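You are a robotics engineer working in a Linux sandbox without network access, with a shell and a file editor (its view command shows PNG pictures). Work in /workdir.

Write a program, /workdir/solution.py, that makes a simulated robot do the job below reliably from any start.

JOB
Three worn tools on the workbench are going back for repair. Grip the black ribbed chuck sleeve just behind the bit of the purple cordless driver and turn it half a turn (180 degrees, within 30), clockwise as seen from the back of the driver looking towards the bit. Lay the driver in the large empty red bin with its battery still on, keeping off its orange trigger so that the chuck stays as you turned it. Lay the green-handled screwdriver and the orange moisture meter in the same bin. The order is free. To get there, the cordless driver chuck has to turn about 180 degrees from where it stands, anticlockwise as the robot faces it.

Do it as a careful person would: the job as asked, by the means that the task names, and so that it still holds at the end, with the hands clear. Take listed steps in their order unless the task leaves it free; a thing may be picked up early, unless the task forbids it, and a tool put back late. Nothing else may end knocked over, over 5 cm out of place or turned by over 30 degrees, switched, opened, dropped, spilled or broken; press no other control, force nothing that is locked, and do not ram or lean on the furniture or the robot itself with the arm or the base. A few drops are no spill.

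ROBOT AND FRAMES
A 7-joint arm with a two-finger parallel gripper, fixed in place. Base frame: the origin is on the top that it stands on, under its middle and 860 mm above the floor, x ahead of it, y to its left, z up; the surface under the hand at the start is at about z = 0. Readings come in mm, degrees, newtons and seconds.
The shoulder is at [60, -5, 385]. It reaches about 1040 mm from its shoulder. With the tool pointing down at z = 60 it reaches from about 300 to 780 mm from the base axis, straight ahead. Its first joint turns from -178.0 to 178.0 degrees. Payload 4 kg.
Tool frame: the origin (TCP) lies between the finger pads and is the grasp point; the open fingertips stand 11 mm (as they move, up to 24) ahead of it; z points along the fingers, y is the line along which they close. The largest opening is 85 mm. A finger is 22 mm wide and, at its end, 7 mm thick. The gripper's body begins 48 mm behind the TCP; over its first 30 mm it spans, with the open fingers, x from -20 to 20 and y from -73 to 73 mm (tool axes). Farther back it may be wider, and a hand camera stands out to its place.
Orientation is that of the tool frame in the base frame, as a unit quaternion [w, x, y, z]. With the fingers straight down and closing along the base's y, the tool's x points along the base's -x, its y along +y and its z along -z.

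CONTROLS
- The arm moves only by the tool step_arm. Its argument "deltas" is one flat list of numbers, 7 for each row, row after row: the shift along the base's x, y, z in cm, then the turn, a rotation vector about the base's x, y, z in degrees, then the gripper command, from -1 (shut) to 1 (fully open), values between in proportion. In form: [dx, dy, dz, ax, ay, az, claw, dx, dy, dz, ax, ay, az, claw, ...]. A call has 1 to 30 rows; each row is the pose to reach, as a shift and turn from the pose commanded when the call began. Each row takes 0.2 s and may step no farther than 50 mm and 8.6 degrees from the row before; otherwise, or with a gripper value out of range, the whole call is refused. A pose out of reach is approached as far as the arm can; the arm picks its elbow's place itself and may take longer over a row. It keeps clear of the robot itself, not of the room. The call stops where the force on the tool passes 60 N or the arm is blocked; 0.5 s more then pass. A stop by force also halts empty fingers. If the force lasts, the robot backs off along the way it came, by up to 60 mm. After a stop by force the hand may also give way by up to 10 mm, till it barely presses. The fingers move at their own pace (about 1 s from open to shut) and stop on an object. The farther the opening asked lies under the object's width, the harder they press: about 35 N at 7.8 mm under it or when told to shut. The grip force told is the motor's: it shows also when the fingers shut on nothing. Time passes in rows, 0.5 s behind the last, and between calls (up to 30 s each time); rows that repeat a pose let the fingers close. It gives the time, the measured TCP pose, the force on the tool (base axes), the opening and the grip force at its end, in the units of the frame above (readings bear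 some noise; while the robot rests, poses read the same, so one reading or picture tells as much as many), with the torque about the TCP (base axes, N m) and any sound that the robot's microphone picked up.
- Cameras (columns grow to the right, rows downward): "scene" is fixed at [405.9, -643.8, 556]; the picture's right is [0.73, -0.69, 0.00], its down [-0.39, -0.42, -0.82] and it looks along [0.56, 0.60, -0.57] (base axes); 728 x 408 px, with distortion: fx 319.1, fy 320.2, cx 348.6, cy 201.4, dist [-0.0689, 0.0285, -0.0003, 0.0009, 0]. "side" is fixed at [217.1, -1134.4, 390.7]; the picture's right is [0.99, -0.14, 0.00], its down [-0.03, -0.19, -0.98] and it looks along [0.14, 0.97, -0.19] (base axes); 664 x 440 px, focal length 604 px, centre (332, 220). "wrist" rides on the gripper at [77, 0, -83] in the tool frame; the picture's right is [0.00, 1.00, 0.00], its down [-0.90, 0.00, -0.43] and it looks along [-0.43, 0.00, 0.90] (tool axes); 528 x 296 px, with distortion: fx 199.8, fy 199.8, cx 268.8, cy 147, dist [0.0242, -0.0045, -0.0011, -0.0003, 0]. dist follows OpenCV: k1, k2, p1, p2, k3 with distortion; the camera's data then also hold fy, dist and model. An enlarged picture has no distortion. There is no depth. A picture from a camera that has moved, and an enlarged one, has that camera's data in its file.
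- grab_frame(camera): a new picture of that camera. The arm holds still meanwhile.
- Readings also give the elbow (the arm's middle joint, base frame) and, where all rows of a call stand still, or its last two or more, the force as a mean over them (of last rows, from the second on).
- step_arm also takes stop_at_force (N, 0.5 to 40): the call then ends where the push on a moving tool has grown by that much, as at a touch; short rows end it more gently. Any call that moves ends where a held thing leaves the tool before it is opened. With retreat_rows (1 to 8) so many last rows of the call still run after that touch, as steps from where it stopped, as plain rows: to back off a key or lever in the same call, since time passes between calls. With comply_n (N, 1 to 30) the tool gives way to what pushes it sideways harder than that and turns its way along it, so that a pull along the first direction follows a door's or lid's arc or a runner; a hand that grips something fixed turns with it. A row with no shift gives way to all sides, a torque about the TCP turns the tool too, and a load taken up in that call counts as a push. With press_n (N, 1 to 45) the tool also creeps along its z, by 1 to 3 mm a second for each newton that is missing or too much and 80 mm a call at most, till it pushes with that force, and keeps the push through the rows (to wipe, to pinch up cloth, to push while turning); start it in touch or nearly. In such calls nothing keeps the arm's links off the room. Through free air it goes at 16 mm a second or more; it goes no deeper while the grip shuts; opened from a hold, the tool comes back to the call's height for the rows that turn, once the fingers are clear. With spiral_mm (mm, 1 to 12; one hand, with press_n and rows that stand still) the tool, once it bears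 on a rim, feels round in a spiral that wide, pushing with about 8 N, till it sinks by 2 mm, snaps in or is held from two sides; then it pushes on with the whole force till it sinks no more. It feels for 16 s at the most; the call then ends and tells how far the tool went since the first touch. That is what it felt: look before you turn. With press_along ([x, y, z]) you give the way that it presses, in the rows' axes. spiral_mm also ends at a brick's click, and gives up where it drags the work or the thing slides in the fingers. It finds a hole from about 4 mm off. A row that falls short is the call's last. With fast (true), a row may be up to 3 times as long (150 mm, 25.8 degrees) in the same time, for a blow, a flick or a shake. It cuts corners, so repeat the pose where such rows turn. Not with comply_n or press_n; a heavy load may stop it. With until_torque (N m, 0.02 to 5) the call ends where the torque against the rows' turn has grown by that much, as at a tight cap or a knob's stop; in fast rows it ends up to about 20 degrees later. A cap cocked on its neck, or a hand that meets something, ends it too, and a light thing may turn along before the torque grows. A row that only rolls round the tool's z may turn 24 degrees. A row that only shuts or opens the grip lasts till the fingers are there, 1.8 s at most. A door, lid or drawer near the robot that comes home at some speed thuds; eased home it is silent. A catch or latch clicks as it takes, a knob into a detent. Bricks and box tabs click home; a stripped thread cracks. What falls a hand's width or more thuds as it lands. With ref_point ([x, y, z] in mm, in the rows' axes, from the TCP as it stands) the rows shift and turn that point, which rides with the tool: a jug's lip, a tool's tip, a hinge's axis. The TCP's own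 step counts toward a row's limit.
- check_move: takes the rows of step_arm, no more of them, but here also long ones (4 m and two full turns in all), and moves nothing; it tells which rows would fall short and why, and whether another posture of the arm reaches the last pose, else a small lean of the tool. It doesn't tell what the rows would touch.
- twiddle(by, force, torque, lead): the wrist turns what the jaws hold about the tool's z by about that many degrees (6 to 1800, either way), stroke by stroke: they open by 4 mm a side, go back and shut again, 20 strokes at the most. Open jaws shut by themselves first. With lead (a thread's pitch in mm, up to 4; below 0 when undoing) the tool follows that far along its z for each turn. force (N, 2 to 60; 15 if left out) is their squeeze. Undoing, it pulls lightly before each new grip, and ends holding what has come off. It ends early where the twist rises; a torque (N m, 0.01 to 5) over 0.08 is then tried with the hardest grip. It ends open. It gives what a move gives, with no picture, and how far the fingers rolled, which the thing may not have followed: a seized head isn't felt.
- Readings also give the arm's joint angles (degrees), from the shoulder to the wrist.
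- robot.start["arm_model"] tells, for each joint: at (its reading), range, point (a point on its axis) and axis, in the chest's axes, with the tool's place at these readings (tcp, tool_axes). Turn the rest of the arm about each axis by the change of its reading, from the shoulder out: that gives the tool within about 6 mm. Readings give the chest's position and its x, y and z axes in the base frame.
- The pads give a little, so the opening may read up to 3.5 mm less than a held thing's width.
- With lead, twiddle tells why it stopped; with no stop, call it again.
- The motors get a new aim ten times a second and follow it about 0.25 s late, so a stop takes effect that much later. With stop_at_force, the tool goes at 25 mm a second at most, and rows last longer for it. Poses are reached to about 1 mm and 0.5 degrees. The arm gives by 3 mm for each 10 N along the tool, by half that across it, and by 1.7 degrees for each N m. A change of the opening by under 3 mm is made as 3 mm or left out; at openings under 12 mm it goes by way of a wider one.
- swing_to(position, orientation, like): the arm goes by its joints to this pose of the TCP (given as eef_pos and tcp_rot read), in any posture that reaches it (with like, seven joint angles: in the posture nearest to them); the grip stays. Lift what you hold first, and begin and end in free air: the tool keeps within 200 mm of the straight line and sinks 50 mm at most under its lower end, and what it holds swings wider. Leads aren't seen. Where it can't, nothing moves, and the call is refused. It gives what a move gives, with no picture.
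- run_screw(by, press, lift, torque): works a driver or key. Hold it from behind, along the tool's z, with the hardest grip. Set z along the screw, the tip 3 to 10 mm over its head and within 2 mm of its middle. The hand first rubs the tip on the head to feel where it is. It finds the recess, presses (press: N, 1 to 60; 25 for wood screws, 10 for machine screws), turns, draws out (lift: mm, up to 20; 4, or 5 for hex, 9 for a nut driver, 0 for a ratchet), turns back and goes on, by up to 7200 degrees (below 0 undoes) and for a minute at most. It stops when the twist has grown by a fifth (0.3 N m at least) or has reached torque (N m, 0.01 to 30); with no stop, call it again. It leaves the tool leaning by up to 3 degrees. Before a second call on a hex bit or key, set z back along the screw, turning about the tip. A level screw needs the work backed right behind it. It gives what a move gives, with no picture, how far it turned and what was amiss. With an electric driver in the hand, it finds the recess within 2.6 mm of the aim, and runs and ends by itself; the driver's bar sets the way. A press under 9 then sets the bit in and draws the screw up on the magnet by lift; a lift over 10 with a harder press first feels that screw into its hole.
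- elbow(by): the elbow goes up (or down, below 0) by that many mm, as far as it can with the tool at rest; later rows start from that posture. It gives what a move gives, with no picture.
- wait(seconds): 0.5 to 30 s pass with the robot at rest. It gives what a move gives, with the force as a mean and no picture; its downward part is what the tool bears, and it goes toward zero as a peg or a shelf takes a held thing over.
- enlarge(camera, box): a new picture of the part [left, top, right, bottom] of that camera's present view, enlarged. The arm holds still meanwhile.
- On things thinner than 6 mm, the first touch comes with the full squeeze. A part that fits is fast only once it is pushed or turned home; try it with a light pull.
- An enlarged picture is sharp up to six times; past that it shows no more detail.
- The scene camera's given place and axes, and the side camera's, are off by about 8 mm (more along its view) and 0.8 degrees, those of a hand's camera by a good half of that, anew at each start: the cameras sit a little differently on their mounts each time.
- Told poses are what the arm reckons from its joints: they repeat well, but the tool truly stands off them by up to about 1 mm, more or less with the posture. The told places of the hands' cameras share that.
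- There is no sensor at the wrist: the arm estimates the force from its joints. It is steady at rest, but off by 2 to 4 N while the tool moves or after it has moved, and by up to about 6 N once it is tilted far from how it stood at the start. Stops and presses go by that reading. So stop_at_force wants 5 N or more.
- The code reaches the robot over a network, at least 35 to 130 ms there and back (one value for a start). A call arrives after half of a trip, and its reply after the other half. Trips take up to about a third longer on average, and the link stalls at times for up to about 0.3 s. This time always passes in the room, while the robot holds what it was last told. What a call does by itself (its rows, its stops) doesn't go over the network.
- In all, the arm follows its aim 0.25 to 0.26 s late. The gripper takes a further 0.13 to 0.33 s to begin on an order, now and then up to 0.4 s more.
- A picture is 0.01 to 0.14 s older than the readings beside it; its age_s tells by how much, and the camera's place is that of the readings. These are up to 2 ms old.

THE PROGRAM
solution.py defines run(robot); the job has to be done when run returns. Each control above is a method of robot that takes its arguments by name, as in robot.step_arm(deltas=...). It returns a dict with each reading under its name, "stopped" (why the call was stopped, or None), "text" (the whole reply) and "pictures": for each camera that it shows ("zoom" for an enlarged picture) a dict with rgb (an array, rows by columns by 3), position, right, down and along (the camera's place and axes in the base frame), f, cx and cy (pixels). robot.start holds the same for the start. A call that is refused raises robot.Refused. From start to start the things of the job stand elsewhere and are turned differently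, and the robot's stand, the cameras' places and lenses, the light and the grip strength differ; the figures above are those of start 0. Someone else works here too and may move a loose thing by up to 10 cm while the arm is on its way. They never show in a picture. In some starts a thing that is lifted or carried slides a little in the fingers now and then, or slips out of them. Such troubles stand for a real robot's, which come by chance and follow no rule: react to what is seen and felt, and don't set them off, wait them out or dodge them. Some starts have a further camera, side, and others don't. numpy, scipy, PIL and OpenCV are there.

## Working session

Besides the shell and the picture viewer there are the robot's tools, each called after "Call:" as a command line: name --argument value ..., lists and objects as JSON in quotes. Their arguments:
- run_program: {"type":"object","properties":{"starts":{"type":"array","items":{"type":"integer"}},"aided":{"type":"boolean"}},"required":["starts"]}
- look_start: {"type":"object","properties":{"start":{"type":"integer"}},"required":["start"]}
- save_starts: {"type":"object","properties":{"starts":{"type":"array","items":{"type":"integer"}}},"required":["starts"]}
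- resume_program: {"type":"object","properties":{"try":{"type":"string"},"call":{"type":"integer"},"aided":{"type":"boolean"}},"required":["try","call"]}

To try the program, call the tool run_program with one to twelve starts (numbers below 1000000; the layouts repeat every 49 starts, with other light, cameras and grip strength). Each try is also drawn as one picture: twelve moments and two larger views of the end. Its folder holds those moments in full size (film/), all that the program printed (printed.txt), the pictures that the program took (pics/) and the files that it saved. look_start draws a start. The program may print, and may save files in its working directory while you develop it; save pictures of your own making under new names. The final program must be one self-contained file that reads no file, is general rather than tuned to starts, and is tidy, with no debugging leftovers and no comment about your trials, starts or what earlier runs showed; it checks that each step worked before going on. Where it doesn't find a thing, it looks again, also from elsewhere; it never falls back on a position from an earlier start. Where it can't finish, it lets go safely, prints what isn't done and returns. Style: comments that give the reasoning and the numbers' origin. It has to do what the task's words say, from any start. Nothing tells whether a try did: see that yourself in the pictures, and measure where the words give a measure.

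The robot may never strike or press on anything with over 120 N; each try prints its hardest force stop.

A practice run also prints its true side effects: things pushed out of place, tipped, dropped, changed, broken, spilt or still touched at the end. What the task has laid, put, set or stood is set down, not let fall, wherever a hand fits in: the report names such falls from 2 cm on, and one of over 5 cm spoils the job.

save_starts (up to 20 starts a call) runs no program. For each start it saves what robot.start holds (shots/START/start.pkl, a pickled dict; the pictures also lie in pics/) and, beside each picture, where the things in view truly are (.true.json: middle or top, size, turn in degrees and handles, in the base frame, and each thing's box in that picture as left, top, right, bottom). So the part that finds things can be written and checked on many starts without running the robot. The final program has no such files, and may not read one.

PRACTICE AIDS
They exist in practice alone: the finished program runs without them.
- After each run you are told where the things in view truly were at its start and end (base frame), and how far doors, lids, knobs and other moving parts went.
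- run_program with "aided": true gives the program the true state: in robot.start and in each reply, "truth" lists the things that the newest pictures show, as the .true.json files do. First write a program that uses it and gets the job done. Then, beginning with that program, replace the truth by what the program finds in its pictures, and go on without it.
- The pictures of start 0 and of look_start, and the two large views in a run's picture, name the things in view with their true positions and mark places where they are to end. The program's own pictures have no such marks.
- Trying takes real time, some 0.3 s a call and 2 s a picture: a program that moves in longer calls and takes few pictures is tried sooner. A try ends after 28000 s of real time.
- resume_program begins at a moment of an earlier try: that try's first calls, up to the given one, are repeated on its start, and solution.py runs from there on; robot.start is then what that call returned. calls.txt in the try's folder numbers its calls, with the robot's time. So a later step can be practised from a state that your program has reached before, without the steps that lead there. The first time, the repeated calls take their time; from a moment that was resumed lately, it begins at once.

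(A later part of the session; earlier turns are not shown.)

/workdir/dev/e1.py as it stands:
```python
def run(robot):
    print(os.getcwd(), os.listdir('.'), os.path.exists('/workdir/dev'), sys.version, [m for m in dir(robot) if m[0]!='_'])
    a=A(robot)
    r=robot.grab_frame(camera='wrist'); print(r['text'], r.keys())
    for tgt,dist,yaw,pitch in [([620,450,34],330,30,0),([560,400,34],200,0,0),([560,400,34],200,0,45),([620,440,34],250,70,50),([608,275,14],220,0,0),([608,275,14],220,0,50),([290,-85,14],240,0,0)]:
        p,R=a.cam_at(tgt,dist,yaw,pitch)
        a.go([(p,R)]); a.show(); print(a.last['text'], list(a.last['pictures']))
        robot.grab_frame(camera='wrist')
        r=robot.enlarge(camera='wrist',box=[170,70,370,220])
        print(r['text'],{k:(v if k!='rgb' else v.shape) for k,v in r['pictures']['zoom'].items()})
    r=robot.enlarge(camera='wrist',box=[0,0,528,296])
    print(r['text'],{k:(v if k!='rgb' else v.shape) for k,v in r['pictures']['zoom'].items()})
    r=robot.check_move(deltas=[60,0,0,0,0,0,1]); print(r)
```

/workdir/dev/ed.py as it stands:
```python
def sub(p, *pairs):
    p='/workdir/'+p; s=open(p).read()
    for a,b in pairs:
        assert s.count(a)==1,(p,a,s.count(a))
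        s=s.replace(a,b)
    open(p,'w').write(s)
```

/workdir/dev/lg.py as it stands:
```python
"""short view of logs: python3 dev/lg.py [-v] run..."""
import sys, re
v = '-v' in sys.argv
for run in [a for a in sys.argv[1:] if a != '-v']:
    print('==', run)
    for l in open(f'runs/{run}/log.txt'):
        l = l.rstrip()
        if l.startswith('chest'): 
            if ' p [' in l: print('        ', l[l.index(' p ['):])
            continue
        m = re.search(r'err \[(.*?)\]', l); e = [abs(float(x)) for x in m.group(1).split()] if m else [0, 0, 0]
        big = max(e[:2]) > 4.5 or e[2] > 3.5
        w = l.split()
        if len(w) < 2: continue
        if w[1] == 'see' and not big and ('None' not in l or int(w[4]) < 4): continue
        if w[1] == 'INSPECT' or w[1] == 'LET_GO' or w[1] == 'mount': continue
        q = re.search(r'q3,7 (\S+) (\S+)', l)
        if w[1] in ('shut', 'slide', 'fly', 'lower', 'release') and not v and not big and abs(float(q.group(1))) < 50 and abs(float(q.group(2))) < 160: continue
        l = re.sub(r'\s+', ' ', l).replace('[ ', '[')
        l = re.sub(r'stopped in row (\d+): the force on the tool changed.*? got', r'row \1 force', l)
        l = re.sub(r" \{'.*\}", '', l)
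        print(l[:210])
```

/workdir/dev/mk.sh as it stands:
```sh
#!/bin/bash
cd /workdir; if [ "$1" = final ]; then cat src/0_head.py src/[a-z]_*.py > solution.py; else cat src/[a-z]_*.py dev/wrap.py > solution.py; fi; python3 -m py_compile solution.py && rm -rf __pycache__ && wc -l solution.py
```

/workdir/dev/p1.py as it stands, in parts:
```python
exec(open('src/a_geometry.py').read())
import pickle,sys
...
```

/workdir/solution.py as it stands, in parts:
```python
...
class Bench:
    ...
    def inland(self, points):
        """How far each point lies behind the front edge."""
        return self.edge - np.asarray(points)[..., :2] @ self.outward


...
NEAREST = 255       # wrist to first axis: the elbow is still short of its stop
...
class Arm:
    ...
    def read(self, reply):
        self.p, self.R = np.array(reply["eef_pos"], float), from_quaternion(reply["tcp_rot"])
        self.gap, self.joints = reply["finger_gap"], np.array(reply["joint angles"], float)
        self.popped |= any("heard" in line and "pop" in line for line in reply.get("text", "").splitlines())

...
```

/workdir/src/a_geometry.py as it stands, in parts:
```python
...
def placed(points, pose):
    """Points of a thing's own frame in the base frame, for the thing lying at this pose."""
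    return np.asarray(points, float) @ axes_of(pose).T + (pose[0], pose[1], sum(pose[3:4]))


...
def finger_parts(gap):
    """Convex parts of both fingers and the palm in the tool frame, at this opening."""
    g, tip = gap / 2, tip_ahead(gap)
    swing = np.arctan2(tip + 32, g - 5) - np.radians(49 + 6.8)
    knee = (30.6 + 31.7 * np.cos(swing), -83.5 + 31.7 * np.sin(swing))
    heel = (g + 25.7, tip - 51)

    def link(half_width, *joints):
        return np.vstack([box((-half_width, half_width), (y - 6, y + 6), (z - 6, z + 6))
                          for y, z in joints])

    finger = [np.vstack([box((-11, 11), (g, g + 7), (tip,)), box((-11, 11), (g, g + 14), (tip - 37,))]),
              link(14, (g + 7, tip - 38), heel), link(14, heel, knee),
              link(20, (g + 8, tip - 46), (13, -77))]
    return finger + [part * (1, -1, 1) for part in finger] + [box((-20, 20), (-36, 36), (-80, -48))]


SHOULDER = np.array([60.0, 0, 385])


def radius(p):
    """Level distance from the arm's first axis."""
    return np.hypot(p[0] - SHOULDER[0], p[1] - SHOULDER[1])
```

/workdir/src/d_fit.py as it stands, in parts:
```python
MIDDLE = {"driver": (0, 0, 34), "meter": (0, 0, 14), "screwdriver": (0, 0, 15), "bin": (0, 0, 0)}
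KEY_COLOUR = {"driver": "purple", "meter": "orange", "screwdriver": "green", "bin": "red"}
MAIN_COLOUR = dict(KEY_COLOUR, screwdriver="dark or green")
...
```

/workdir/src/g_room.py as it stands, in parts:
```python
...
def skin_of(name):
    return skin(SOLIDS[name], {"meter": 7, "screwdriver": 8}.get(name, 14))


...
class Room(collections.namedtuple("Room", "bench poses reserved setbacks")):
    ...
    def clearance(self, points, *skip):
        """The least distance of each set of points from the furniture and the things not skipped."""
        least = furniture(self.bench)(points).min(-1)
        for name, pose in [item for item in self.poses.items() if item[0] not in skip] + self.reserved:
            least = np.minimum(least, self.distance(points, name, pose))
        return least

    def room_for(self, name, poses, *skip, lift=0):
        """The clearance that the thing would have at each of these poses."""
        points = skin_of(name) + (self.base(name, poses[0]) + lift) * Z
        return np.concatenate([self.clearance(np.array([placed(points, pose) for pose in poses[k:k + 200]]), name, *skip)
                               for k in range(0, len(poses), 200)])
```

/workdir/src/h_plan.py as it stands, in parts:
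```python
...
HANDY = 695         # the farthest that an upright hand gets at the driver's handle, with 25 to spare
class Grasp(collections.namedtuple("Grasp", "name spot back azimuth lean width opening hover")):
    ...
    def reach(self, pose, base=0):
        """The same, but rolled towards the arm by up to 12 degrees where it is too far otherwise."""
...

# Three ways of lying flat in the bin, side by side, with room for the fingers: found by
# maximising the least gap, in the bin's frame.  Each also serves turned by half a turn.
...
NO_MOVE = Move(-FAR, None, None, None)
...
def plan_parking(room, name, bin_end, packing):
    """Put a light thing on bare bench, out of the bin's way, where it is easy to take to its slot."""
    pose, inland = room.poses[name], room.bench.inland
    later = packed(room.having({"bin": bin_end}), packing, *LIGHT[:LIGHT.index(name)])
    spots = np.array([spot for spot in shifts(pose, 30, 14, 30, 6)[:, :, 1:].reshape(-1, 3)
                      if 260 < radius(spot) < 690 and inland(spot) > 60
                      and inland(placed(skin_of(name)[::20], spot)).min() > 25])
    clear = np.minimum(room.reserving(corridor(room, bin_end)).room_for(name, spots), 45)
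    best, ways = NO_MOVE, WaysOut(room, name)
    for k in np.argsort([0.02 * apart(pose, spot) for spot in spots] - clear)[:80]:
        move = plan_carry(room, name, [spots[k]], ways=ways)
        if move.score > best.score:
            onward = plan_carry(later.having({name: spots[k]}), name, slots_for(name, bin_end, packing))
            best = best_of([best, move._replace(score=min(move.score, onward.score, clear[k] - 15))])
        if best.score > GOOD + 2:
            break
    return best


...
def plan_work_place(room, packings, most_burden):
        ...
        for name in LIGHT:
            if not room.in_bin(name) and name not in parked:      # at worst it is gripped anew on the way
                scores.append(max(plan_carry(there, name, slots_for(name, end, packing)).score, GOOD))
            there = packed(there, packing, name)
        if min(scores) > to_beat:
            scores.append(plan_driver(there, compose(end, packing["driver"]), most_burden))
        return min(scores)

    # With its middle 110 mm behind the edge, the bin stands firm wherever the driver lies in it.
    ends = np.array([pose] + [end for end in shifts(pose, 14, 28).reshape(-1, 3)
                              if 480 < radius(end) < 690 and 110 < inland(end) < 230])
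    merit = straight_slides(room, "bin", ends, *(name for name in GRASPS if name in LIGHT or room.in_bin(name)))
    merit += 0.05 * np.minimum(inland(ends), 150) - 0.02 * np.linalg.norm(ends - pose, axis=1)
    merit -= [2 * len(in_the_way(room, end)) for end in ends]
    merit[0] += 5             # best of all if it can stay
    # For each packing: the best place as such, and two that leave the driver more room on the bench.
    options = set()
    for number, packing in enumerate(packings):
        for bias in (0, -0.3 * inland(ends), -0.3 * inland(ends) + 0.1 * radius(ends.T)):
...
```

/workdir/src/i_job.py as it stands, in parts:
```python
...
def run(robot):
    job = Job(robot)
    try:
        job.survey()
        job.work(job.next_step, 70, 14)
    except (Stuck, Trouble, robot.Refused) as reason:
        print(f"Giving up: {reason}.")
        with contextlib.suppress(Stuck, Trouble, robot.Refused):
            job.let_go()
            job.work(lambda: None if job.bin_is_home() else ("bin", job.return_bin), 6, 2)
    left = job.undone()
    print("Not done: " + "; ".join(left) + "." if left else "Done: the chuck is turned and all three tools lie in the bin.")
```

```bash
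cd /workdir && cat > src/0_head.py <<'EOF'
"""Turn the cordless driver's chuck half a turn, and lay three worn tools in the red bin.

1. Survey.  The wrist camera finds the bin and the tools by fitting coloured models of them to its
   pictures.  The same pictures give the light, the camera's true mount, and a height map of all
   else on the bench, which every later move keeps clear of.
2. The driver weighs 16 N, which the shoulder cannot hold far out.  If the bin stands too far for
   that, it is pulled nearer by a wall, and pushed back when it is full.
3. The screwdriver and the meter are laid in their slots, leaving one side of the bin free.
4. The driver lies on its side, so its weight holds it while the hand grips the sleeve from above
   and rolls about the chuck's axis, in strokes of up to 60 degrees.
5. The driver is lifted by its handle, below the trigger, and set down in the bin.

Before each grip the thing is looked at afresh; after it the finger gap has to be the thing's
width; and a thing counts as laid only once a picture shows it in the bin.
"""

EOF
cat > /tmp/e.py <<'EOF'
import sys; sys.path.insert(0,'/workdir/dev')
from ed import sub
sub('src/a_geometry.py',
 ('''    """Convex parts of both fingers and the palm in the tool frame, at this opening."""
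''','''    """Convex parts of both fingers and the palm in the tool frame, at this opening.  The pad and
    palm have the stated sizes; the links are those of a two-finger 85 mm linkage gripper."""
'''),
 ('''SHOULDER = np.array([60.0, 0, 385])
''','''SHOULDER = np.array([60.0, 0, 385])      # as stated, but on the first joint's axis
'''))
sub('src/d_fit.py',
 ('''MIDDLE = {"driver"''','''# The point that a thing is turned about while it is fitted.
MIDDLE = {"driver"'''),
 ('''KEY_COLOUR = {''','''# The colour that a thing is first noticed by, and the one that most of its outline has.
KEY_COLOUR = {'''))
sub('src/g_room.py',
 ('''        return np.concatenate([self.clearance(np.array([placed(points, pose) for pose in poses[k:k + 200]]), name, *skip)
                               for k in range(0, len(poses), 200)])
''','''        batches = (np.array([placed(points, pose) for pose in poses[k:k + 200]]) for k in range(0, len(poses), 200))
        return np.concatenate([self.clearance(batch, name, *skip) for batch in batches])
'''))
sub('src/h_plan.py',
 ('# Three ways of lying flat','# Four ways of lying flat'),
 ('''    """Put a light thing on bare bench, out of the bin's way, where it is easy to take to its slot."""
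''','''    """Put a light thing on bare bench, out of the bin's way, where it is easy to take to its slot:
    where an upright hand reaches, and so far from the edge that it cannot tip over it."""
'''),
 ('''inland(placed(skin_of(name)[::20], spot)).min() > 25])
''','''inland(placed(skin_of(name)[::20], spot)).min() > 25])
    if len(spots) == 0:
        return NO_MOVE
'''),
 ('''if 260 < radius(spot) < 690 and''','''if NEAREST < radius(spot) < HANDY and'''),
 ('''    # With its middle 110 mm behind the edge, the bin stands firm wherever the driver lies in it.
''','''    # With its middle 110 mm behind the edge, the bin stands firm wherever the driver lies in it.
    # From 480 to 690 mm out, all of its floor and the wall to push it back by are within reach.
'''))
sub('src/i_job.py',
 ('''    except (Stuck, Trouble, robot.Refused) as reason:
        print(f"Giving up: {reason}.")
''','''    except Exception as reason:      # whatever went wrong, the hand has to end empty and clear
        print(f"Giving up: {reason}.")
'''),
 ('''    print("Not done: " + "; ".join(left) + "." if left else "Done: the chuck is turned and all three tools lie in the bin.")
''','''    print(f"Not done: {'; '.join(left)}." if left else "Done: the chuck is turned and the three tools lie in the bin.")
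'''))
EOF
python3 /tmp/e.py && dev/mk.sh final && awk 'length>120{print FILENAME": "FNR}' solution.py
python3 - <<'EOF'
import ast,re,collections
s=open('/workdir/solution.py').read(); t=ast.parse(s)
names=collections.Counter(re.findall(r'[A-Za-z_]\w*', re.sub(r'#.*','',s)))
for n in ast.walk(t):
    if isinstance(n,(ast.FunctionDef,ast.ClassDef)) and names[n.name]<2: print('unused def',n.name)
    if isinstance(n,ast.Name) and isinstance(n.ctx,ast.Store) and names[n.id]<2: print('unused var',n.id,n.lineno)
    if isinstance(n,ast.Attribute) and isinstance(n.ctx,ast.Store) and names[n.attr]<2: print('unused attr',n.attr)
    if isinstance(n,ast.alias) and names[n.name.split('.')[-1]]<2: print('unused import',n.name)
for f in ast.walk(t):
    if isinstance(f,ast.FunctionDef):
        loads={n.id for n in ast.walk(f) if isinstance(n,ast.Name) and isinstance(n.ctx,ast.Load)}
        for n in ast.walk(f):
            if isinstance(n,ast.Name) and isinstance(n.ctx,ast.Store) and n.id not in loads and n.id!='_': print('local',f.name,n.id)
        for a in f.args.args:
            if a.arg not in loads and a.arg!='self': print('arg',f.name,a.arg)
EOF
```

```text
2021 solution.py
unused import numpy
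unused def __call__
local smoothest out
local smoothest out
```

```bash
cd /workdir && dev/mk.sh
```

```text
2095 solution.py
```

Call:
run_program --starts '[28,29,30,32,34,36,38]' --aided true

```text
start 28: the program ran to its end; ended at 791 s after 311 calls; force stops 0; side effects: none; picture: runs/033_start28/film.png
truly, at the start (base frame, mm): cordless driver chuck middle [637.0, 400.0, 34.0], turned to -0.0 degrees (shut 0.0, open 360.0); cross screwdriver middle [630.0, 75.0, 15.0], turned 94.0 degrees; bad parts bin top [888.0, -23.0, 4.0], turned -85.0 degrees; cordless driver middle [735.0, 467.0, 34.0], turned 180.0 degrees; moisture meter middle [478.0, 272.0, 14.0], turned -96.0 degrees
truly, at the end (base frame, mm): cordless driver chuck middle [790.0, 11.0, 38.0], turned to 178.1 degrees (shut 0.0, open 360.0); cross screwdriver middle [944.0, 54.0, 19.0], turned 147.0 degrees; bad parts bin top [883.0, -30.0, 4.0], turned -87.0 degrees; cordless driver middle [865.0, -81.0, 38.0], turned 95.0 degrees; moisture meter middle [867.0, 30.0, 18.0], turned -134.0 degrees; cordless driver direction switch middle [753.0, -95.0, 44.0], turned to 0.1 degrees (shut 0.0, open 50.0); cordless driver trigger middle [844.0, -58.0, 38.0], slid to -0.0 (shut 0.0, open 8.0); moisture meter power switch middle [838.0, 58.0, 48.0], turned to -0.0 degrees (shut 0.0, open 50.0); parts bin middle [883.0, -30.0, 35.0], turned -87.0 degrees; black screw middle [920.0, 205.0, 102.0], slid to 0.0 (shut 0.0, open 25.0); battery pack middle [986.0, -76.0, 38.0], turned 95.0 degrees; brass screw middle [980.0, 205.0, 102.0], slid to 0.0 (shut 0.0, open 25.0); first nail middle [930.0, 275.0, 102.0], slid to 0.0 (shut 0.0, open 25.0); zinc screw middle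 [1040.0, 205.0, 102.0], slid to 0.0 (shut 0.0, open 25.0); second nail middle [1010.0, 275.0, 102.0], slid to 0.0 (shut 0.0, open 25.0)
truly, parts that move: cordless driver chuck turns from 0 (shut) to 360 (open) degrees: -0 at the start, -0.1 to 178.5 on the way, 178.1 at the end; black screw slides from 0 (shut) to 25 (open) mm: 0 at the start, 0 to 0 on the way, 0 at the end; moisture meter power switch turns from 0 (shut) to 50 (open) degrees: -0 at the start, -0 to -0 on the way, -0 at the end; first nail slides from 0 (shut) to 25 (open) mm: 0 at the start, 0 to 0 on the way, 0 at the end; second nail slides from 0 (shut) to 25 (open) mm: 0 at the start, 0 to 0 on the way, 0 at the end; cordless driver direction switch turns from 0 (shut) to 50 (open) degrees: 0 at the start, 0 to 0.1 on the way, 0.1 at the end; brass screw slides from 0 (shut) to 25 (open) mm: 0 at the start, 0 to 0 on the way, 0 at the end; zinc screw slides from 0 (shut) to 25 (open) mm: 0 at the start, 0 to 0 on the way, 0 at the end
Looking again: the arm stopped at [421. -58. 105.]: stopped in row 4: the held thing left the tool; the commanded pose is now the measured one.
Looking again: the arm stopped at [421. -67.  53.]: stopped in row 4: the held thing left the tool; the commanded pose is now the measured one.
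Looking again: the arm stopped at [418. -66. 124.]: stopped in row 6: the held thing left the tool; the commanded pose is now the measured one.
Done: the chuck is turned and the three tools lie in the bin.

start 29: the program ran to its end; ended at 573 s after 194 calls; force stops 0; side effects: none; picture: runs/033_start29/film.png
truly, at the start (base frame, mm): cordless driver chuck middle [400.0, -587.0, 34.0], turned to -0.0 degrees (shut 0.0, open 360.0); cross screwdriver middle [34.0, -251.0, 15.0], turned -98.0 degrees; bad parts bin top [-1.0, -795.0, 4.0], turned 90.0 degrees; cordless driver middle [468.0, -685.0, 34.0], turned 90.0 degrees; moisture meter middle [369.0, -427.0, 14.0], turned -38.0 degrees
truly, at the end (base frame, mm): cordless driver chuck middle [74.0, -836.0, 38.0], turned to 178.6 degrees (shut 0.0, open 360.0); cross screwdriver middle [-94.0, -838.0, 19.0], turned 136.0 degrees; bad parts bin top [-10.0, -787.0, 4.0], turned 91.0 degrees; cordless driver middle [11.0, -735.0, 38.0], turned -92.0 degrees; moisture meter middle [20.0, -853.0, 18.0], turned 19.0 degrees; cordless driver trigger middle [28.0, -761.0, 38.0], slid to -0.0 (shut 0.0, open 8.0); battery pack middle [-111.0, -725.0, 38.0], turned -92.0 degrees; cordless driver direction switch middle [123.0, -735.0, 44.0], turned to 0.0 degrees (shut 0.0, open 50.0); parts bin middle [-10.0, -787.0, 35.0], turned 91.0 degrees; moisture meter power switch middle [33.0, -891.0, 48.0], turned to -0.0 degrees (shut 0.0, open 50.0); black screw middle [205.0, -870.0, 102.0], slid to 0.0 (shut 0.0, open 25.0); brass screw middle [205.0, -930.0, 102.0], slid to 0.0 (shut 0.0, open 25.0); first nail middle [275.0, -880.0, 102.0], slid to 0.0 (shut 0.0, open 25.0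); zinc screw middle [205.0, -990.0, 102.0], slid to 0.0 (shut 0.0, open 25.0); second nail middle [275.0, -960.0, 102.0], slid to 0.0 (shut 0.0, open 25.0)
truly, parts that move: cordless driver chuck turns from 0 (shut) to 360 (open) degrees: -0 at the start, -0.7 to 178.9 on the way, 178.6 at the end; black screw slides from 0 (shut) to 25 (open) mm: 0 at the start, 0 to 0 on the way, 0 at the end; moisture meter power switch turns from 0 (shut) to 50 (open) degrees: -0 at the start, -0 to -0 on the way, -0 at the end; cordless driver direction switch turns from 0 (shut) to 50 (open) degrees: 0 at the start, 0 to 0 on the way, 0 at the end; first nail slides from 0 (shut) to 25 (open) mm: 0 at the start, 0 to 0 on the way, 0 at the end; brass screw slides from 0 (shut) to 25 (open) mm: 0 at the start, 0 to 0 on the way, 0 at the end; zinc screw slides from 0 (shut) to 25 (open) mm: 0 at the start, 0 to 0 on the way, 0 at the end; second nail slides from 0 (shut) to 25 (open) mm: 0 at the start, 0 to 0 on the way, 0 at the end
Done: the chuck is turned and the three tools lie in the bin.

start 30: the program ran to its end; ended at 655 s after 219 calls; force stops 0; side effects: none; picture: runs/033_start30/film.png
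truly, at the start (base frame, mm): cordless driver chuck middle [637.0, 400.0, 34.0], turned to -0.0 degrees (shut 0.0, open 360.0); cross screwdriver middle [613.0, 150.0, 15.0], turned -93.0 degrees; bad parts bin top [875.0, -2.0, 4.0], turned -3.0 degrees; cordless driver middle [735.0, 467.0, 34.0], turned 180.0 degrees; moisture meter middle [469.0, -5.0, 14.0], turned 32.0 degrees; treated block middle [290.0, 280.0, 19.0], turned 1.0 degrees; pine block middle [290.0, 170.0, 19.0], turned 1.0 degrees; battery pack middle [370.0, 500.0, 84.0], turned 0.0 degrees; switch box middle [150.0, 360.0, 35.0], turned -10.0 degrees; duplex receptacle middle [150.0, 190.0, 13.0], turned 5.0 degrees; battery charger plug middle [480.0, 680.0, 200.0], turned 0.0 degrees
truly, at the end (base frame, mm): cordless driver chuck middle [922.0, 73.0, 38.0], turned to 181.2 degrees (shut 0.0, open 360.0); cross screwdriver middle [900.0, -101.0, 19.0], turned -144.0 degrees; bad parts bin top [865.0, -3.0, 4.0], turned -9.0 degrees; cordless driver middle [814.0, 24.0, 38.0], turned -11.0 degrees; moisture meter middle [935.0, 15.0, 18.0], turned 100.0 degrees; cordless driver trigger middle [842.0, 38.0, 38.0], slid to -0.0 (shut 0.0, open 8.0); battery pack middle [787.0, -94.0, 38.0], turned -11.0 degrees; cordless driver direction switch middle [829.0, 136.0, 44.0], turned to 0.0 degrees (shut 0.0, open 50.0); parts bin middle [865.0, -3.0, 35.0], turned -9.0 degrees; black screw middle [920.0, 205.0, 102.0], slid to 0.0 (shut 0.0, open 25.0); moisture meter power switch middle [976.0, 22.0, 48.0], turned to -0.0 degrees (shut 0.0, open 50.0); brass screw middle [980.0, 205.0, 102.0], slid to 0.0 (shut 0.0, open 25.0); first nail middle [930.0, 275.0, 102.0], slid to 0.0 (shut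 0.0, open 25.0); zinc screw middle [1040.0, 205.0, 102.0], slid to 0.0 (shut 0.0, open 25.0); second nail middle [1010.0, 275.0, 102.0], slid to 0.0 (shut 0.0, open 25.0)
truly, parts that move: cordless driver chuck turns from 0 (shut) to 360 (open) degrees: -0 at the start, -0.9 to 181.2 on the way, 181.2 at the end; cordless driver trigger slides from 0 (shut) to 8 (open) mm: -0 at the start, -0 to -0 on the way, -0 at the end; cordless driver direction switch turns from 0 (shut) to 50 (open) degrees: 0 at the start, 0 to 0 on the way, 0 at the end; moisture meter power switch turns from 0 (shut) to 50 (open) degrees: -0 at the start, -0 to -0 on the way, -0 at the end; black screw slides from 0 (shut) to 25 (open) mm: 0 at the start, 0 to 0 on the way, 0 at the end; brass screw slides from 0 (shut) to 25 (open) mm: 0 at the start, 0 to 0 on the way, 0 at the end; first nail slides from 0 (shut) to 25 (open) mm: 0 at the start, 0 to 0 on the way, 0 at the end; zinc screw slides from 0 (shut) to 25 (open) mm: 0 at the start, 0 to 0 on the way, 0 at the end
Done: the chuck is turned and the three tools lie in the bin.

start 32: the program ran to its end; ended at 501 s after 182 calls; force stops 0; side effects: none; picture: runs/033_start32/film.png
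truly, at the start (base frame, mm): cordless driver chuck middle [537.0, 400.0, 34.0], turned to -0.0 degrees (shut 0.0, open 360.0); cross screwdriver middle [320.0, -77.0, 15.0], turned -92.0 degrees; bad parts bin top [756.0, -9.0, 4.0], turned -104.0 degrees; cordless driver middle [635.0, 467.0, 34.0], turned 180.0 degrees; moisture meter middle [387.0, 178.0, 14.0], turned 93.0 degrees; parts bin middle [756.0, -9.0, 35.0], turned -104.0 degrees; moisture meter power switch middle [427.0, 181.0, 44.0], turned to -0.0 degrees (shut 0.0, open 50.0)
truly, at the end (base frame, mm): cordless driver chuck middle [665.0, 47.0, 38.0], turned to 177.4 degrees (shut 0.0, open 360.0); cross screwdriver middle [806.0, 51.0, 19.0], turned 133.0 degrees; bad parts bin top [736.0, -16.0, 4.0], turned -102.0 degrees; cordless driver middle [711.0, -63.0, 38.0], turned 79.0 degrees; moisture meter middle [735.0, 47.0, 18.0], turned -148.0 degrees; cordless driver direction switch middle [600.0, -45.0, 44.0], turned to 0.0 degrees (shut 0.0, open 50.0); cordless driver trigger middle [698.0, -35.0, 38.0], slid to -0.0 (shut 0.0, open 8.0); moisture meter power switch middle [713.0, 81.0, 48.0], turned to -0.0 degrees (shut 0.0, open 50.0); parts bin middle [736.0, -16.0, 35.0], turned -102.0 degrees; battery pack middle [830.0, -92.0, 38.0], turned 79.0 degrees; black screw middle [820.0, 205.0, 102.0], slid to 0.0 (shut 0.0, open 25.0); brass screw middle [880.0, 205.0, 102.0], slid to 0.0 (shut 0.0, open 25.0); first nail middle [830.0, 275.0, 102.0], slid to 0.0 (shut 0.0, open 25.0); zinc screw middle [940.0, 205.0, 102.0], slid to 0.0 (shut 0.0, open 25.0); second nail middle [910.0, 275.0, 102.0], slid to 0.0 (shut 0.0, open 25.0)
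truly, parts that move: cordless driver chuck turns from 0 (shut) to 360 (open) degrees: -0 at the start, -0.2 to 177.4 on the way, 177.4 at the end; moisture meter power switch turns from 0 (shut) to 50 (open) degrees: -0 at the start, -0 to -0 on the way, -0 at the end; black screw slides from 0 (shut) to 25 (open) mm: 0 at the start, 0 to 0 on the way, 0 at the end; cordless driver direction switch turns from 0 (shut) to 50 (open) degrees: 0 at the start, 0 to 0 on the way, 0 at the end; brass screw slides from 0 (shut) to 25 (open) mm: 0 at the start, 0 to 0 on the way, 0 at the end; second nail slides from 0 (shut) to 25 (open) mm: 0 at the start, 0 to 0 on the way, 0 at the end; cordless driver trigger slides from 0 (shut) to 8 (open) mm: -0 at the start, -0 to -0 on the way, -0 at the end; zinc screw slides from 0 (shut) to 25 (open) mm: 0 at the start, 0 to 0 on the way, 0 at the end
Done: the chuck is turned and the three tools lie in the bin.

start 34: the program ran to its end; ended at 608 s after 209 calls; force stops 0; side effects: none; picture: runs/033_start34/film.png
truly, at the start (base frame, mm): cordless driver chuck middle [587.0, 400.0, 34.0], turned to -0.0 degrees (shut 0.0, open 360.0); cross screwdriver middle [262.0, -98.0, 15.0], turned 166.0 degrees; bad parts bin top [834.0, -30.0, 4.0], turned 92.0 degrees; cordless driver middle [685.0, 467.0, 34.0], turned 180.0 degrees; moisture meter middle [517.0, 22.0, 14.0], turned 60.0 degrees; moisture meter power switch middle [553.0, 2.0, 44.0], turned to -0.0 degrees (shut 0.0, open 50.0); cordless driver direction switch middle [690.0, 354.0, 40.0], turned to 0.0 degrees (shut 0.0, open 50.0); black screw middle [870.0, 205.0, 102.0], slid to 0.0 (shut 0.0, open 25.0); first nail middle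 [880.0, 275.0, 102.0], slid to 0.0 (shut 0.0, open 25.0); parts bin middle [834.0, -30.0, 35.0], turned 92.0 degrees; pine block middle [240.0, 170.0, 19.0], turned 1.0 degrees; brass screw middle [930.0, 205.0, 102.0], slid to 0.0 (shut 0.0, open 25.0); cordless driver trigger middle [660.0, 449.0, 34.0], slid to -0.0 (shut 0.0, open 8.0); treated block middle [240.0, 280.0, 19.0], turned 1.0 degrees
truly, at the end (base frame, mm): cordless driver chuck middle [743.0, 2.0, 38.0], turned to 177.9 degrees (shut 0.0, open 360.0); cross screwdriver middle [892.0, 38.0, 19.0], turned 147.0 degrees; bad parts bin top [829.0, -42.0, 4.0], turned 91.0 degrees; cordless driver middle [815.0, -93.0, 38.0], turned 93.0 degrees; moisture meter middle [816.0, 20.0, 18.0], turned -135.0 degrees; cordless driver direction switch middle [702.0, -103.0, 44.0], turned to 0.0 degrees (shut 0.0, open 50.0); cordless driver trigger middle [795.0, -68.0, 38.0], slid to -0.0 (shut 0.0, open 8.0); moisture meter power switch middle [787.0, 49.0, 48.0], turned to -0.0 degrees (shut 0.0, open 50.0); parts bin middle [829.0, -42.0, 35.0], turned 91.0 degrees; battery pack middle [936.0, -92.0, 38.0], turned 93.0 degrees; black screw middle [870.0, 205.0, 102.0], slid to 0.0 (shut 0.0, open 25.0); brass screw middle [930.0, 205.0, 102.0], slid to 0.0 (shut 0.0, open 25.0); first nail middle [880.0, 275.0, 102.0], slid to 0.0 (shut 0.0, open 25.0); zinc screw middle [990.0, 205.0, 102.0], slid to 0.0 (shut 0.0, open 25.0); second nail middle [960.0, 275.0, 102.0], slid to 0.0 (shut 0.0, open 25.0)
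truly, parts that move: cordless driver chuck turns from 0 (shut) to 360 (open) degrees: -0 at the start, -0.7 to 178.8 on the way, 177.9 at the end; moisture meter power switch turns from 0 (shut) to 50 (open) degrees: -0 at the start, -0 to -0 on the way, -0 at the end; cordless driver direction switch turns from 0 (shut) to 50 (open) degrees: 0 at the start, 0 to 0 on the way, 0 at the end; black screw slides from 0 (shut) to 25 (open) mm: 0 at the start, 0 to 0 on the way, 0 at the end; first nail slides from 0 (shut) to 25 (open) mm: 0 at the start, 0 to 0 on the way, 0 at the end; brass screw slides from 0 (shut) to 25 (open) mm: 0 at the start, 0 to 0 on the way, 0 at the end; cordless driver trigger slides from 0 (shut) to 8 (open) mm: -0 at the start, -0 to -0 on the way, -0 at the end; zinc screw slides from 0 (shut) to 25 (open) mm: 0 at the start, 0 to 0 on the way, 0 at the end
Done: the chuck is turned and the three tools lie in the bin.

start 36: the program ran to its end; ended at 644 s after 244 calls; force stops 0; side effects: none; picture: runs/033_start36/film.png
truly, at the start (base frame, mm): cordless driver chuck middle [537.0, 400.0, 34.0], turned to -0.0 degrees (shut 0.0, open 360.0); cross screwdriver middle [282.0, -44.0, 15.0], turned 126.0 degrees; bad parts bin top [779.0, -18.0, 4.0], turned -7.0 degrees; cordless driver middle [635.0, 467.0, 34.0], turned 180.0 degrees; moisture meter middle [540.0, 157.0, 14.0], turned -174.0 degrees; moisture meter power switch middle [535.0, 198.0, 44.0], turned to -0.0 degrees (shut 0.0, open 50.0); black screw middle [820.0, 205.0, 102.0], slid to 0.0 (shut 0.0, open 25.0); parts bin middle [779.0, -18.0, 35.0], turned -7.0 degrees; cordless driver direction switch middle [640.0, 354.0,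 40.0], turned to 0.0 degrees (shut 0.0, open 50.0); first nail middle [830.0, 275.0, 102.0], slid to 0.0 (shut 0.0, open 25.0); brass screw middle [880.0, 205.0, 102.0], slid to 0.0 (shut 0.0, open 25.0)
truly, at the end (base frame, mm): cordless driver chuck middle [701.0, -108.0, 38.0], turned to 179.8 degrees (shut 0.0, open 360.0); cross screwdriver middle [718.0, 67.0, 19.0], turned 37.0 degrees; bad parts bin top [758.0, -31.0, 4.0], turned -8.0 degrees; cordless driver middle [808.0, -56.0, 38.0], turned 171.0 degrees; moisture meter middle [689.0, -47.0, 18.0], turned -79.0 degrees; moisture meter power switch middle [649.0, -55.0, 48.0], turned to -0.0 degrees (shut 0.0, open 50.0); cordless driver trigger middle [780.0, -71.0, 38.0], slid to -0.0 (shut 0.0, open 8.0); parts bin middle [758.0, -31.0, 35.0], turned -8.0 degrees; cordless driver direction switch middle [796.0, -169.0, 44.0], turned to 0.0 degrees (shut 0.0, open 50.0); battery pack middle [831.0, 63.0, 38.0], turned 171.0 degrees; black screw middle [820.0, 205.0, 102.0], slid to 0.0 (shut 0.0, open 25.0); brass screw middle [880.0, 205.0, 102.0], slid to 0.0 (shut 0.0, open 25.0); first nail middle [830.0, 275.0, 102.0], slid to 0.0 (shut 0.0, open 25.0); zinc screw middle [940.0, 205.0, 102.0], slid to 0.0 (shut 0.0, open 25.0); second nail middle [910.0, 275.0, 102.0], slid to 0.0 (shut 0.0, open 25.0)
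truly, parts that move: cordless driver chuck turns from 0 (shut) to 360 (open) degrees: -0 at the start, -1.2 to 179.8 on the way, 179.8 at the end; moisture meter power switch turns from 0 (shut) to 50 (open) degrees: -0 at the start, -0 to -0 on the way, -0 at the end; black screw slides from 0 (shut) to 25 (open) mm: 0 at the start, 0 to 0 on the way, 0 at the end; cordless driver direction switch turns from 0 (shut) to 50 (open) degrees: 0 at the start, 0 to 0 on the way, 0 at the end; first nail slides from 0 (shut) to 25 (open) mm: 0 at the start, 0 to 0 on the way, 0 at the end; brass screw slides from 0 (shut) to 25 (open) mm: 0 at the start, 0 to 0 on the way, 0 at the end; zinc screw slides from 0 (shut) to 25 (open) mm: 0 at the start, 0 to 0 on the way, 0 at the end; second nail slides from 0 (shut) to 25 (open) mm: 0 at the start, 0 to 0 on the way, 0 at the end
Looking again: the arm stopped at [462. 257.  52.]: stopped in row 15: the held thing left the tool; the commanded pose is now the measured one.
Looking again: the arm stopped at [473. 220. 122.]: stopped in row 7: the held thing left the tool; the commanded pose is now the measured one.
Done: the chuck is turned and the three tools lie in the bin.

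start 38: the program ran to its end; ended at 640 s after 213 calls; force stops 0; side effects: none; picture: runs/033_start38/film.png
truly, at the start (base frame, mm): cordless driver chuck middle [733.0, -168.0, 34.0], turned to -0.0 degrees (shut 0.0, open 360.0); cross screwdriver middle [190.0, -202.0, 15.0], turned -174.0 degrees; bad parts bin top [596.0, -598.0, 4.0], turned 135.0 degrees; cordless driver middle [850.0, -189.0, 34.0], turned 135.0 degrees; moisture meter middle [438.0, -240.0, 14.0], turned -4.0 degrees; battery pack middle [615.0, 92.0, 84.0], turned -45.0 degrees; switch box middle [361.0, 148.0, 35.0], turned -55.0 degrees; treated block middle [403.0, -7.0, 19.0], turned -44.0 degrees; battery charger plug middle [820.0, 141.0, 200.0], turned -45.0 degrees; work light power switch middle [313.0, 321.0, 94.0], turned to -0.0 degrees (shut 0.0, open 50.0); pine block middle [325.0, -85.0, 19.0], turned -44.0 degrees; duplex receptacle middle [240.0, 28.0, 13.0], turned -40.0 degrees; wire nut middle [241.0, 164.0, 17.0], turned -55.0 degrees; square outlet box middle [516.0, 332.0, 20.0], turned -39.0 degrees; battery charger cord middle [780.0, 134.0, 55.0]; wire nut middle [201.0, 171.0, 17.0], turned 45.0 degrees
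truly, at the end (base frame, mm): cordless driver chuck middle [661.0, -594.0, 38.0], turned to 179.0 degrees (shut 0.0, open 360.0); cross screwdriver middle [649.0, -637.0, 19.0], turned 8.0 degrees; bad parts bin top [576.0, -598.0, 4.0], turned 134.0 degrees; cordless driver middle [548.0, -556.0, 38.0], turned -53.0 degrees; moisture meter middle [559.0, -717.0, 18.0], turned -96.0 degrees; cordless driver trigger middle [578.0, -565.0, 38.0], slid to -0.0 (shut 0.0, open 8.0); cordless driver direction switch middle [636.0, -485.0, 44.0], turned to 0.0 degrees (shut 0.0, open 50.0); battery pack middle [448.0, -625.0, 38.0], turned -53.0 degrees; parts bin middle [576.0, -598.0, 35.0], turned 134.0 degrees; moisture meter power switch middle [518.0, -713.0, 48.0], turned to -0.0 degrees (shut 0.0, open 50.0); black screw middle [795.0, -506.0, 102.0], slid to 0.0 (shut 0.0, open 25.0); brass screw middle [838.0, -548.0, 102.0], slid to 0.0 (shut 0.0, open 25.0); first nail middle [852.0, -463.0, 102.0], slid to 0.0 (shut 0.0, open 25.0); zinc screw middle [880.0, -590.0, 102.0], slid to 0.0 (shut 0.0, open 25.0); second nail middle [909.0, -520.0, 102.0], slid to 0.0 (shut 0.0, open 25.0)
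truly, parts that move: cordless driver chuck turns from 0 (shut) to 360 (open) degrees: -0 at the start, -0.1 to 180.1 on the way, 179 at the end; work light power switch turns from 0 (shut) to 50 (open) degrees: -0 at the start, -0 to -0 on the way, -0 at the end; black screw slides from 0 (shut) to 25 (open) mm: 0 at the start, 0 to 0 on the way, 0 at the end; brass screw slides from 0 (shut) to 25 (open) mm: 0 at the start, 0 to 0 on the way, 0 at the end; first nail slides from 0 (shut) to 25 (open) mm: 0 at the start, 0 to 0 on the way, 0 at the end; zinc screw slides from 0 (shut) to 25 (open) mm: 0 at the start, 0 to 0 on the way, 0 at the end; moisture meter power switch turns from 0 (shut) to 50 (open) degrees: -0 at the start, -0 to -0 on the way, -0 at the end; second nail slides from 0 (shut) to 25 (open) mm: 0 at the start, 0 to 0 on the way, 0 at the end
Done: the chuck is turned and the three tools lie in the bin.
```

```bash
cd /workdir && python3 dev/lg.py 033_start28 033_start36 | cut -c1-200; python3 dev/lg.py 033_start29 033_start30 033_start32 033_start34 033_start38 | grep -E '==|stop:|TROUBLE|SLID|HEARD|END'
```

```text
== 033_start28
 0 SURVEY #0
 10 see bin pic 0 [895.2 -17.5 95.8] err [-4.8 7.7 0.8]
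 90 WORK PLACE 39.60610340901019 [676.7 -37.3 94.2] [0] 5s
 90 CARRY #42 score 17 screwdriver spot [15 0] az 0 lean 0 open 54 way 1 to [632.3 17.1 93.4] target [422.3 -72.9 93.4]
 142 stop: row 5 force p [421.8, -58.6, 27.3] F [-1.9, -0.2, 3.2] q [-31.7, 57.4, -31.7, 120.7, 77.2, 27.2, 31.5] gap 33.1
 155 DRAG #63 score 25 bin spot [0. 168.] az 180 lean 0 open 30 way 2 to [676.7 -37.3 94.2] target None
 190 CARRY #77 score 21 screwdriver spot [15 0] az 0 lean 0 open 54 way 1 to [421.6 -72.1 94. ] target [779.8 16.2 148.7]
 208 stop: stopped in row 4: the held thing left the tool; the commanded pose is now the measured one p [421.4, -57.8, 104.7] F [-1.3, 0.3, 0.0] q [-42.6, 52.0, -49.6, 121.1, 66.4, 40.8, 40.3] gap 0.0
 208 TROUBLE the arm stopped at [421. -58. 105.]: stopped in row 4: the held thing left the tool; the commanded pose is now the measured one
 211 release p [421.6 -57.7 104.7] att [93.5 -0. -0.2] F [-1.8, 0.8, 0.7] gap 46.1 q3,7 -50 40 M [-0.19, -0.2, 0.01]
 217 EXAMINE #92 bin
 230 EXAMINE #98 screwdriver
 242 ASKEW screwdriver pic 32 None flat [422.5 -80.4 96.9 0. ] true [415.0, -22.0, 15.0] tilt 0 [0.0, 31.0] 1s
 242 CARRY #110 score 23 screwdriver spot [15 0] az 0 lean 0 open 54 way 1 to [422.5 -80.4 96.9] target [780.4 15.9 149. ]
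 257 stop: stopped in row 4: the held thing left the tool; the commanded pose is now the measured one p [421.0, -66.6, 53.4] F [-0.8, 0.1, 10.8] q [-8.9, 46.9, 2.0, 122.6, -6.9, 10.1, 114.6] gap 0.0
 257 TROUBLE the arm stopped at [421. -67. 53.]: stopped in row 4: the held thing left the tool; the commanded pose is now the measured one
 266 EXAMINE #124 bin
 271 EXAMINE #127 screwdriver
 283 ASKEW screwdriver pic 39 None flat [420.7 -83.1 97.2 0. ] true [414.0, -24.0, 15.0] tilt 0 [0.0, 31.0] 1s
 283 CARRY #139 score 24 screwdriver spot [15 0] az 0 lean -13 open 54 way 1 to [420.7 -83.1 97.2] target [779.6 16.3 149. ]
 300 stop: stopped in row 6: the held thing left the tool; the commanded pose is now the measured one p [417.6, -65.8, 123.5] F [-0.4, 0.8, -0.1] q [13.2, 37.1, 17.9, 125.6, 6.5, 16.9, 91.8] gap 0.0
 300 TROUBLE the arm stopped at [418. -66. 124.]: stopped in row 6: the held thing left the tool; the commanded pose is now the measured one
 311 EXAMINE #154 bin
 316 EXAMINE #157 screwdriver
 328 ASKEW screwdriver pic 46 None flat [416. -92.4 101.9 0. ] true [404.0, -35.0, 15.0] tilt 0 [0.0, 31.0] 1s
 328 CARRY #169 score 25 screwdriver spot [15 0] az 180 lean 0 open 54 way 1 to [416. -92.4 101.9] target [779.6 16.3 149. ]
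 384 CARRY #194 score 23 meter spot [8 0] az 0 lean 0 open 76 way 1 to [477.1 270.6 -5.8] target [656.5 21.9 -42. ]
 423 DRAG #215 score 24 driver spot [110 85] az 0 lean 0 open 57 way 2 to [622.8 384.3 -179.8] target None
 435 shut p [639.7 399.5 42.1] att [180. -0.3 -0. ] F [-0.4, 0.7, 1.8] gap 37.7 q3,7 -52 130 M [-0.02, 0.0, -0.02] err [-0. 2.4 0.2] z34 tilt90
 556 slide p [516.6 303.2 41.8] att [179.5 -0.5 -0. ] F [3.3, 2.6, 3.1] gap 37.9 q3,7 -50 103 M [0.04, -0.2, -0.25] err [1.2 1.2 0.3] z34 tilt90
 558 release p [516.7 303.2 41.9] att [179.5 -0.5 -0.1] F [0.3, -0.4, 0.8] gap 57.1 q3,7 -50 104 M [0.09, -0.01, -0.16]
 564 TURN_CHUCK #244
 612 CARRY #265 score 19 driver spot [0 -2] az 264 lean 24 open 72 way 4 to [587.2 344.6 163. ] target [679.3 -104.8 95. ]
 692 DRAG #289 score 20 bin spot [-20. 168.] az 180 lean 0 open 30 way 2 to [880.7 -28.1 94. ] target None
 791 END turned 179.79266933625883 true 178.1 home [886.7 -23.3 94.7] cpu 51
== 033_start36
 0 SURVEY #0
 10 see driver pic 0 [651. 480.4 -179.7] err [-2. 4.6 0.3] z34 tilt90
 68 see screwdriver pic 13 [314.6 -89.7 121.6] err [0.5 0.1 -4.4] z15 tilt0
 77 WORK PLACE 39.002190991032535 [556.1 -45.3 -6.8] [5] 5s
 77 CARRY #38 score 21 meter spot [8 0] az 0 lean 0 open 76 way 1 to [540.4 157.4 -83.7] target [450.4 277.4 -83.7]
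 118 stop: stopped in row 15: the held thing left the tool; the commanded pose is now the measured one p [462.5, 257.4, 52.1] F [-0.5, 0.5, -1.1] q [31.2, 52.6, -1.8, 99.9, 2.7, 27.8, -118.6] gap 0.0
 118 TROUBLE the arm stopped at [462. 257. 52.]: stopped in row 15: the held thing left the tool; the commanded pose is now the measured one
 128 EXAMINE #52 bin
 134 EXAMINE #55 meter
 146 ASKEW meter pic 22 None flat [468.9 240.3 -73. 0. ] true [468.0, 240.0, 14.0] tilt 0 [0.0, 28.0] 8s
 146 DRAG #67 score 24 bin spot [-148. -46.7] az 270 lean 0 open 30 way 2 to [556.1 -45.3 -6.8] target None
 194 CARRY #82 score 15 screwdriver spot [15 0] az 0 lean 0 open 54 way 1 to [315.8 -90.1 126. ] target [468.4 11.5 38. ]
 237 CARRY #104 score 24 meter spot [8 0] az 0 lean -13 open 76 way 1 to [469.2 240.4 -74.3] target [485.3 -65.4 12. ]
 252 stop: stopped in row 7: the held thing left the tool; the commanded pose is now the measured one p [472.6, 219.8, 121.7] F [-0.4, 1.1, -1.4] q [12.6, 44.8, -10.5, 102.8, -9.9, 33.3, -80.9] gap 39
 252 TROUBLE the arm stopped at [473. 220. 122.]: stopped in row 7: the held thing left the tool; the commanded pose is now the measured one
 260 EXAMINE #119 bin
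 267 EXAMINE #122 meter
 279 ASKEW meter pic 37 None flat [466.5 237.6 -95.3 0. ] true [466.0, 237.0, 14.0] tilt 0 [0.0, 28.0] 7s
 279 CARRY #134 score 23 meter spot [8 0] az 0 lean 0 open 76 way 1 to [466.5 237.6 -95.3] target [485.4 -65.1 12. ]
 305 see bin pic 40 [559.8 -47.4 -6. ] err [4.8 0.2 1. ]
 324 DRAG #154 score 25 driver spot [110 85] az 0 lean 0 open 57 way 2 to [587.7 435.9 -180. ] target None
 336 shut p [541.9 400.6 41.5] att [179.7 -0.1 0.5] F [-1.0, -1.4, -1.6] gap 37.9 q3,7 -61 107 M [-0.44, -0.23, -0.11] err [-2. 0.1 0. ] z34 tilt90
 397 slide p [480.7 356.8 41.6] att [179.8 -0.3 -0.5] F [3.6, 2.4, -0.1] gap 37.9 q3,7 -59 94 M [0.11, 0.07, -0.05] err [-1.7 3. 0. ] z34 tilt90
 398 release p [479. 355.3 40. ] att [179.8 0. -0.2] F [-0.7, 0.7, 0.5] gap 57.3 q3,7 -59 94 M [-0.02, -0.09, -0.09]
 404 TURN_CHUCK #174
 450 CARRY #195 score 18 driver spot [0 -2] az 84 lean -12 open 72 way 6 to [524. 389.3 -188. ] target [623.5 -56.7 173. ]
 462 see driver pic 48 [593.1 441.2 179.7] err [-5.3 -1.2 0.3] z34 tilt90
 514 slide p [520.4 391. 37.4] att [-103.8 -11.7 0.3] F [4.0, -0.4, -6.4] gap 44.0 q3,7 -9 -140 M [0.02, 0.29, -0.15] turned 180 true 179.8 err [-5.1 -0.2 -0.2] z34 tilt90
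 527 fly p [619. -54.5 144.1] att [-103.5 -12.2 -0.3] F [-1.1, 0.5, -15.7] gap 44.0 q3,7 -18 -95 M [-0.27, -0.42, -0.09] turned 180 true 179.8 err [-5.6 -0.8 0. ] z138 tilt89
 547 DRAG #222 score 17 bin spot [-148. 0.] az 270 lean 0 open 30 way 2 to [764.1 -26.8 -6.7] target None
 644 END turned 180.0341851884611 true 179.8 home [780.1 -16.9 -6.8] cpu 59
== 033_start29
 573 END turned 179.7169826736891 true 178.6 home [1.9 -793.4 90. ] cpu 43
== 033_start30
 655 END turned 180.29015109227112 true 181.2 home [874. 1.5 -2.6] cpu 49
== 033_start32
 245 stop: row 6 force p [705.8, 34.0, 31.6] F [0.1, -1.9, 2.7] q [2.1, 69.9, -1.4, 57.0, 1.1, 53.2, 118.0] gap 56.1
 501 END turned 179.75212740446742 true 177.4 home [753. -10. -103.4] cpu 46
== 033_start34
 144 stop: row 5 force p [359.9, 26.4, 25.8] F [0.4, 0.1, -2.6] q [10.2, 51.2, 6.8, 133.9, 44.8, -7.2, 99.3] gap 55.9
 608 END turned 180.23627708269282 true 177.9 home [833. -29.6 91.6] cpu 43
== 033_start38
 640 END turned 180.10669850498965 true 179.0 home [596.2 -599.2 -45.5] cpu 46
```

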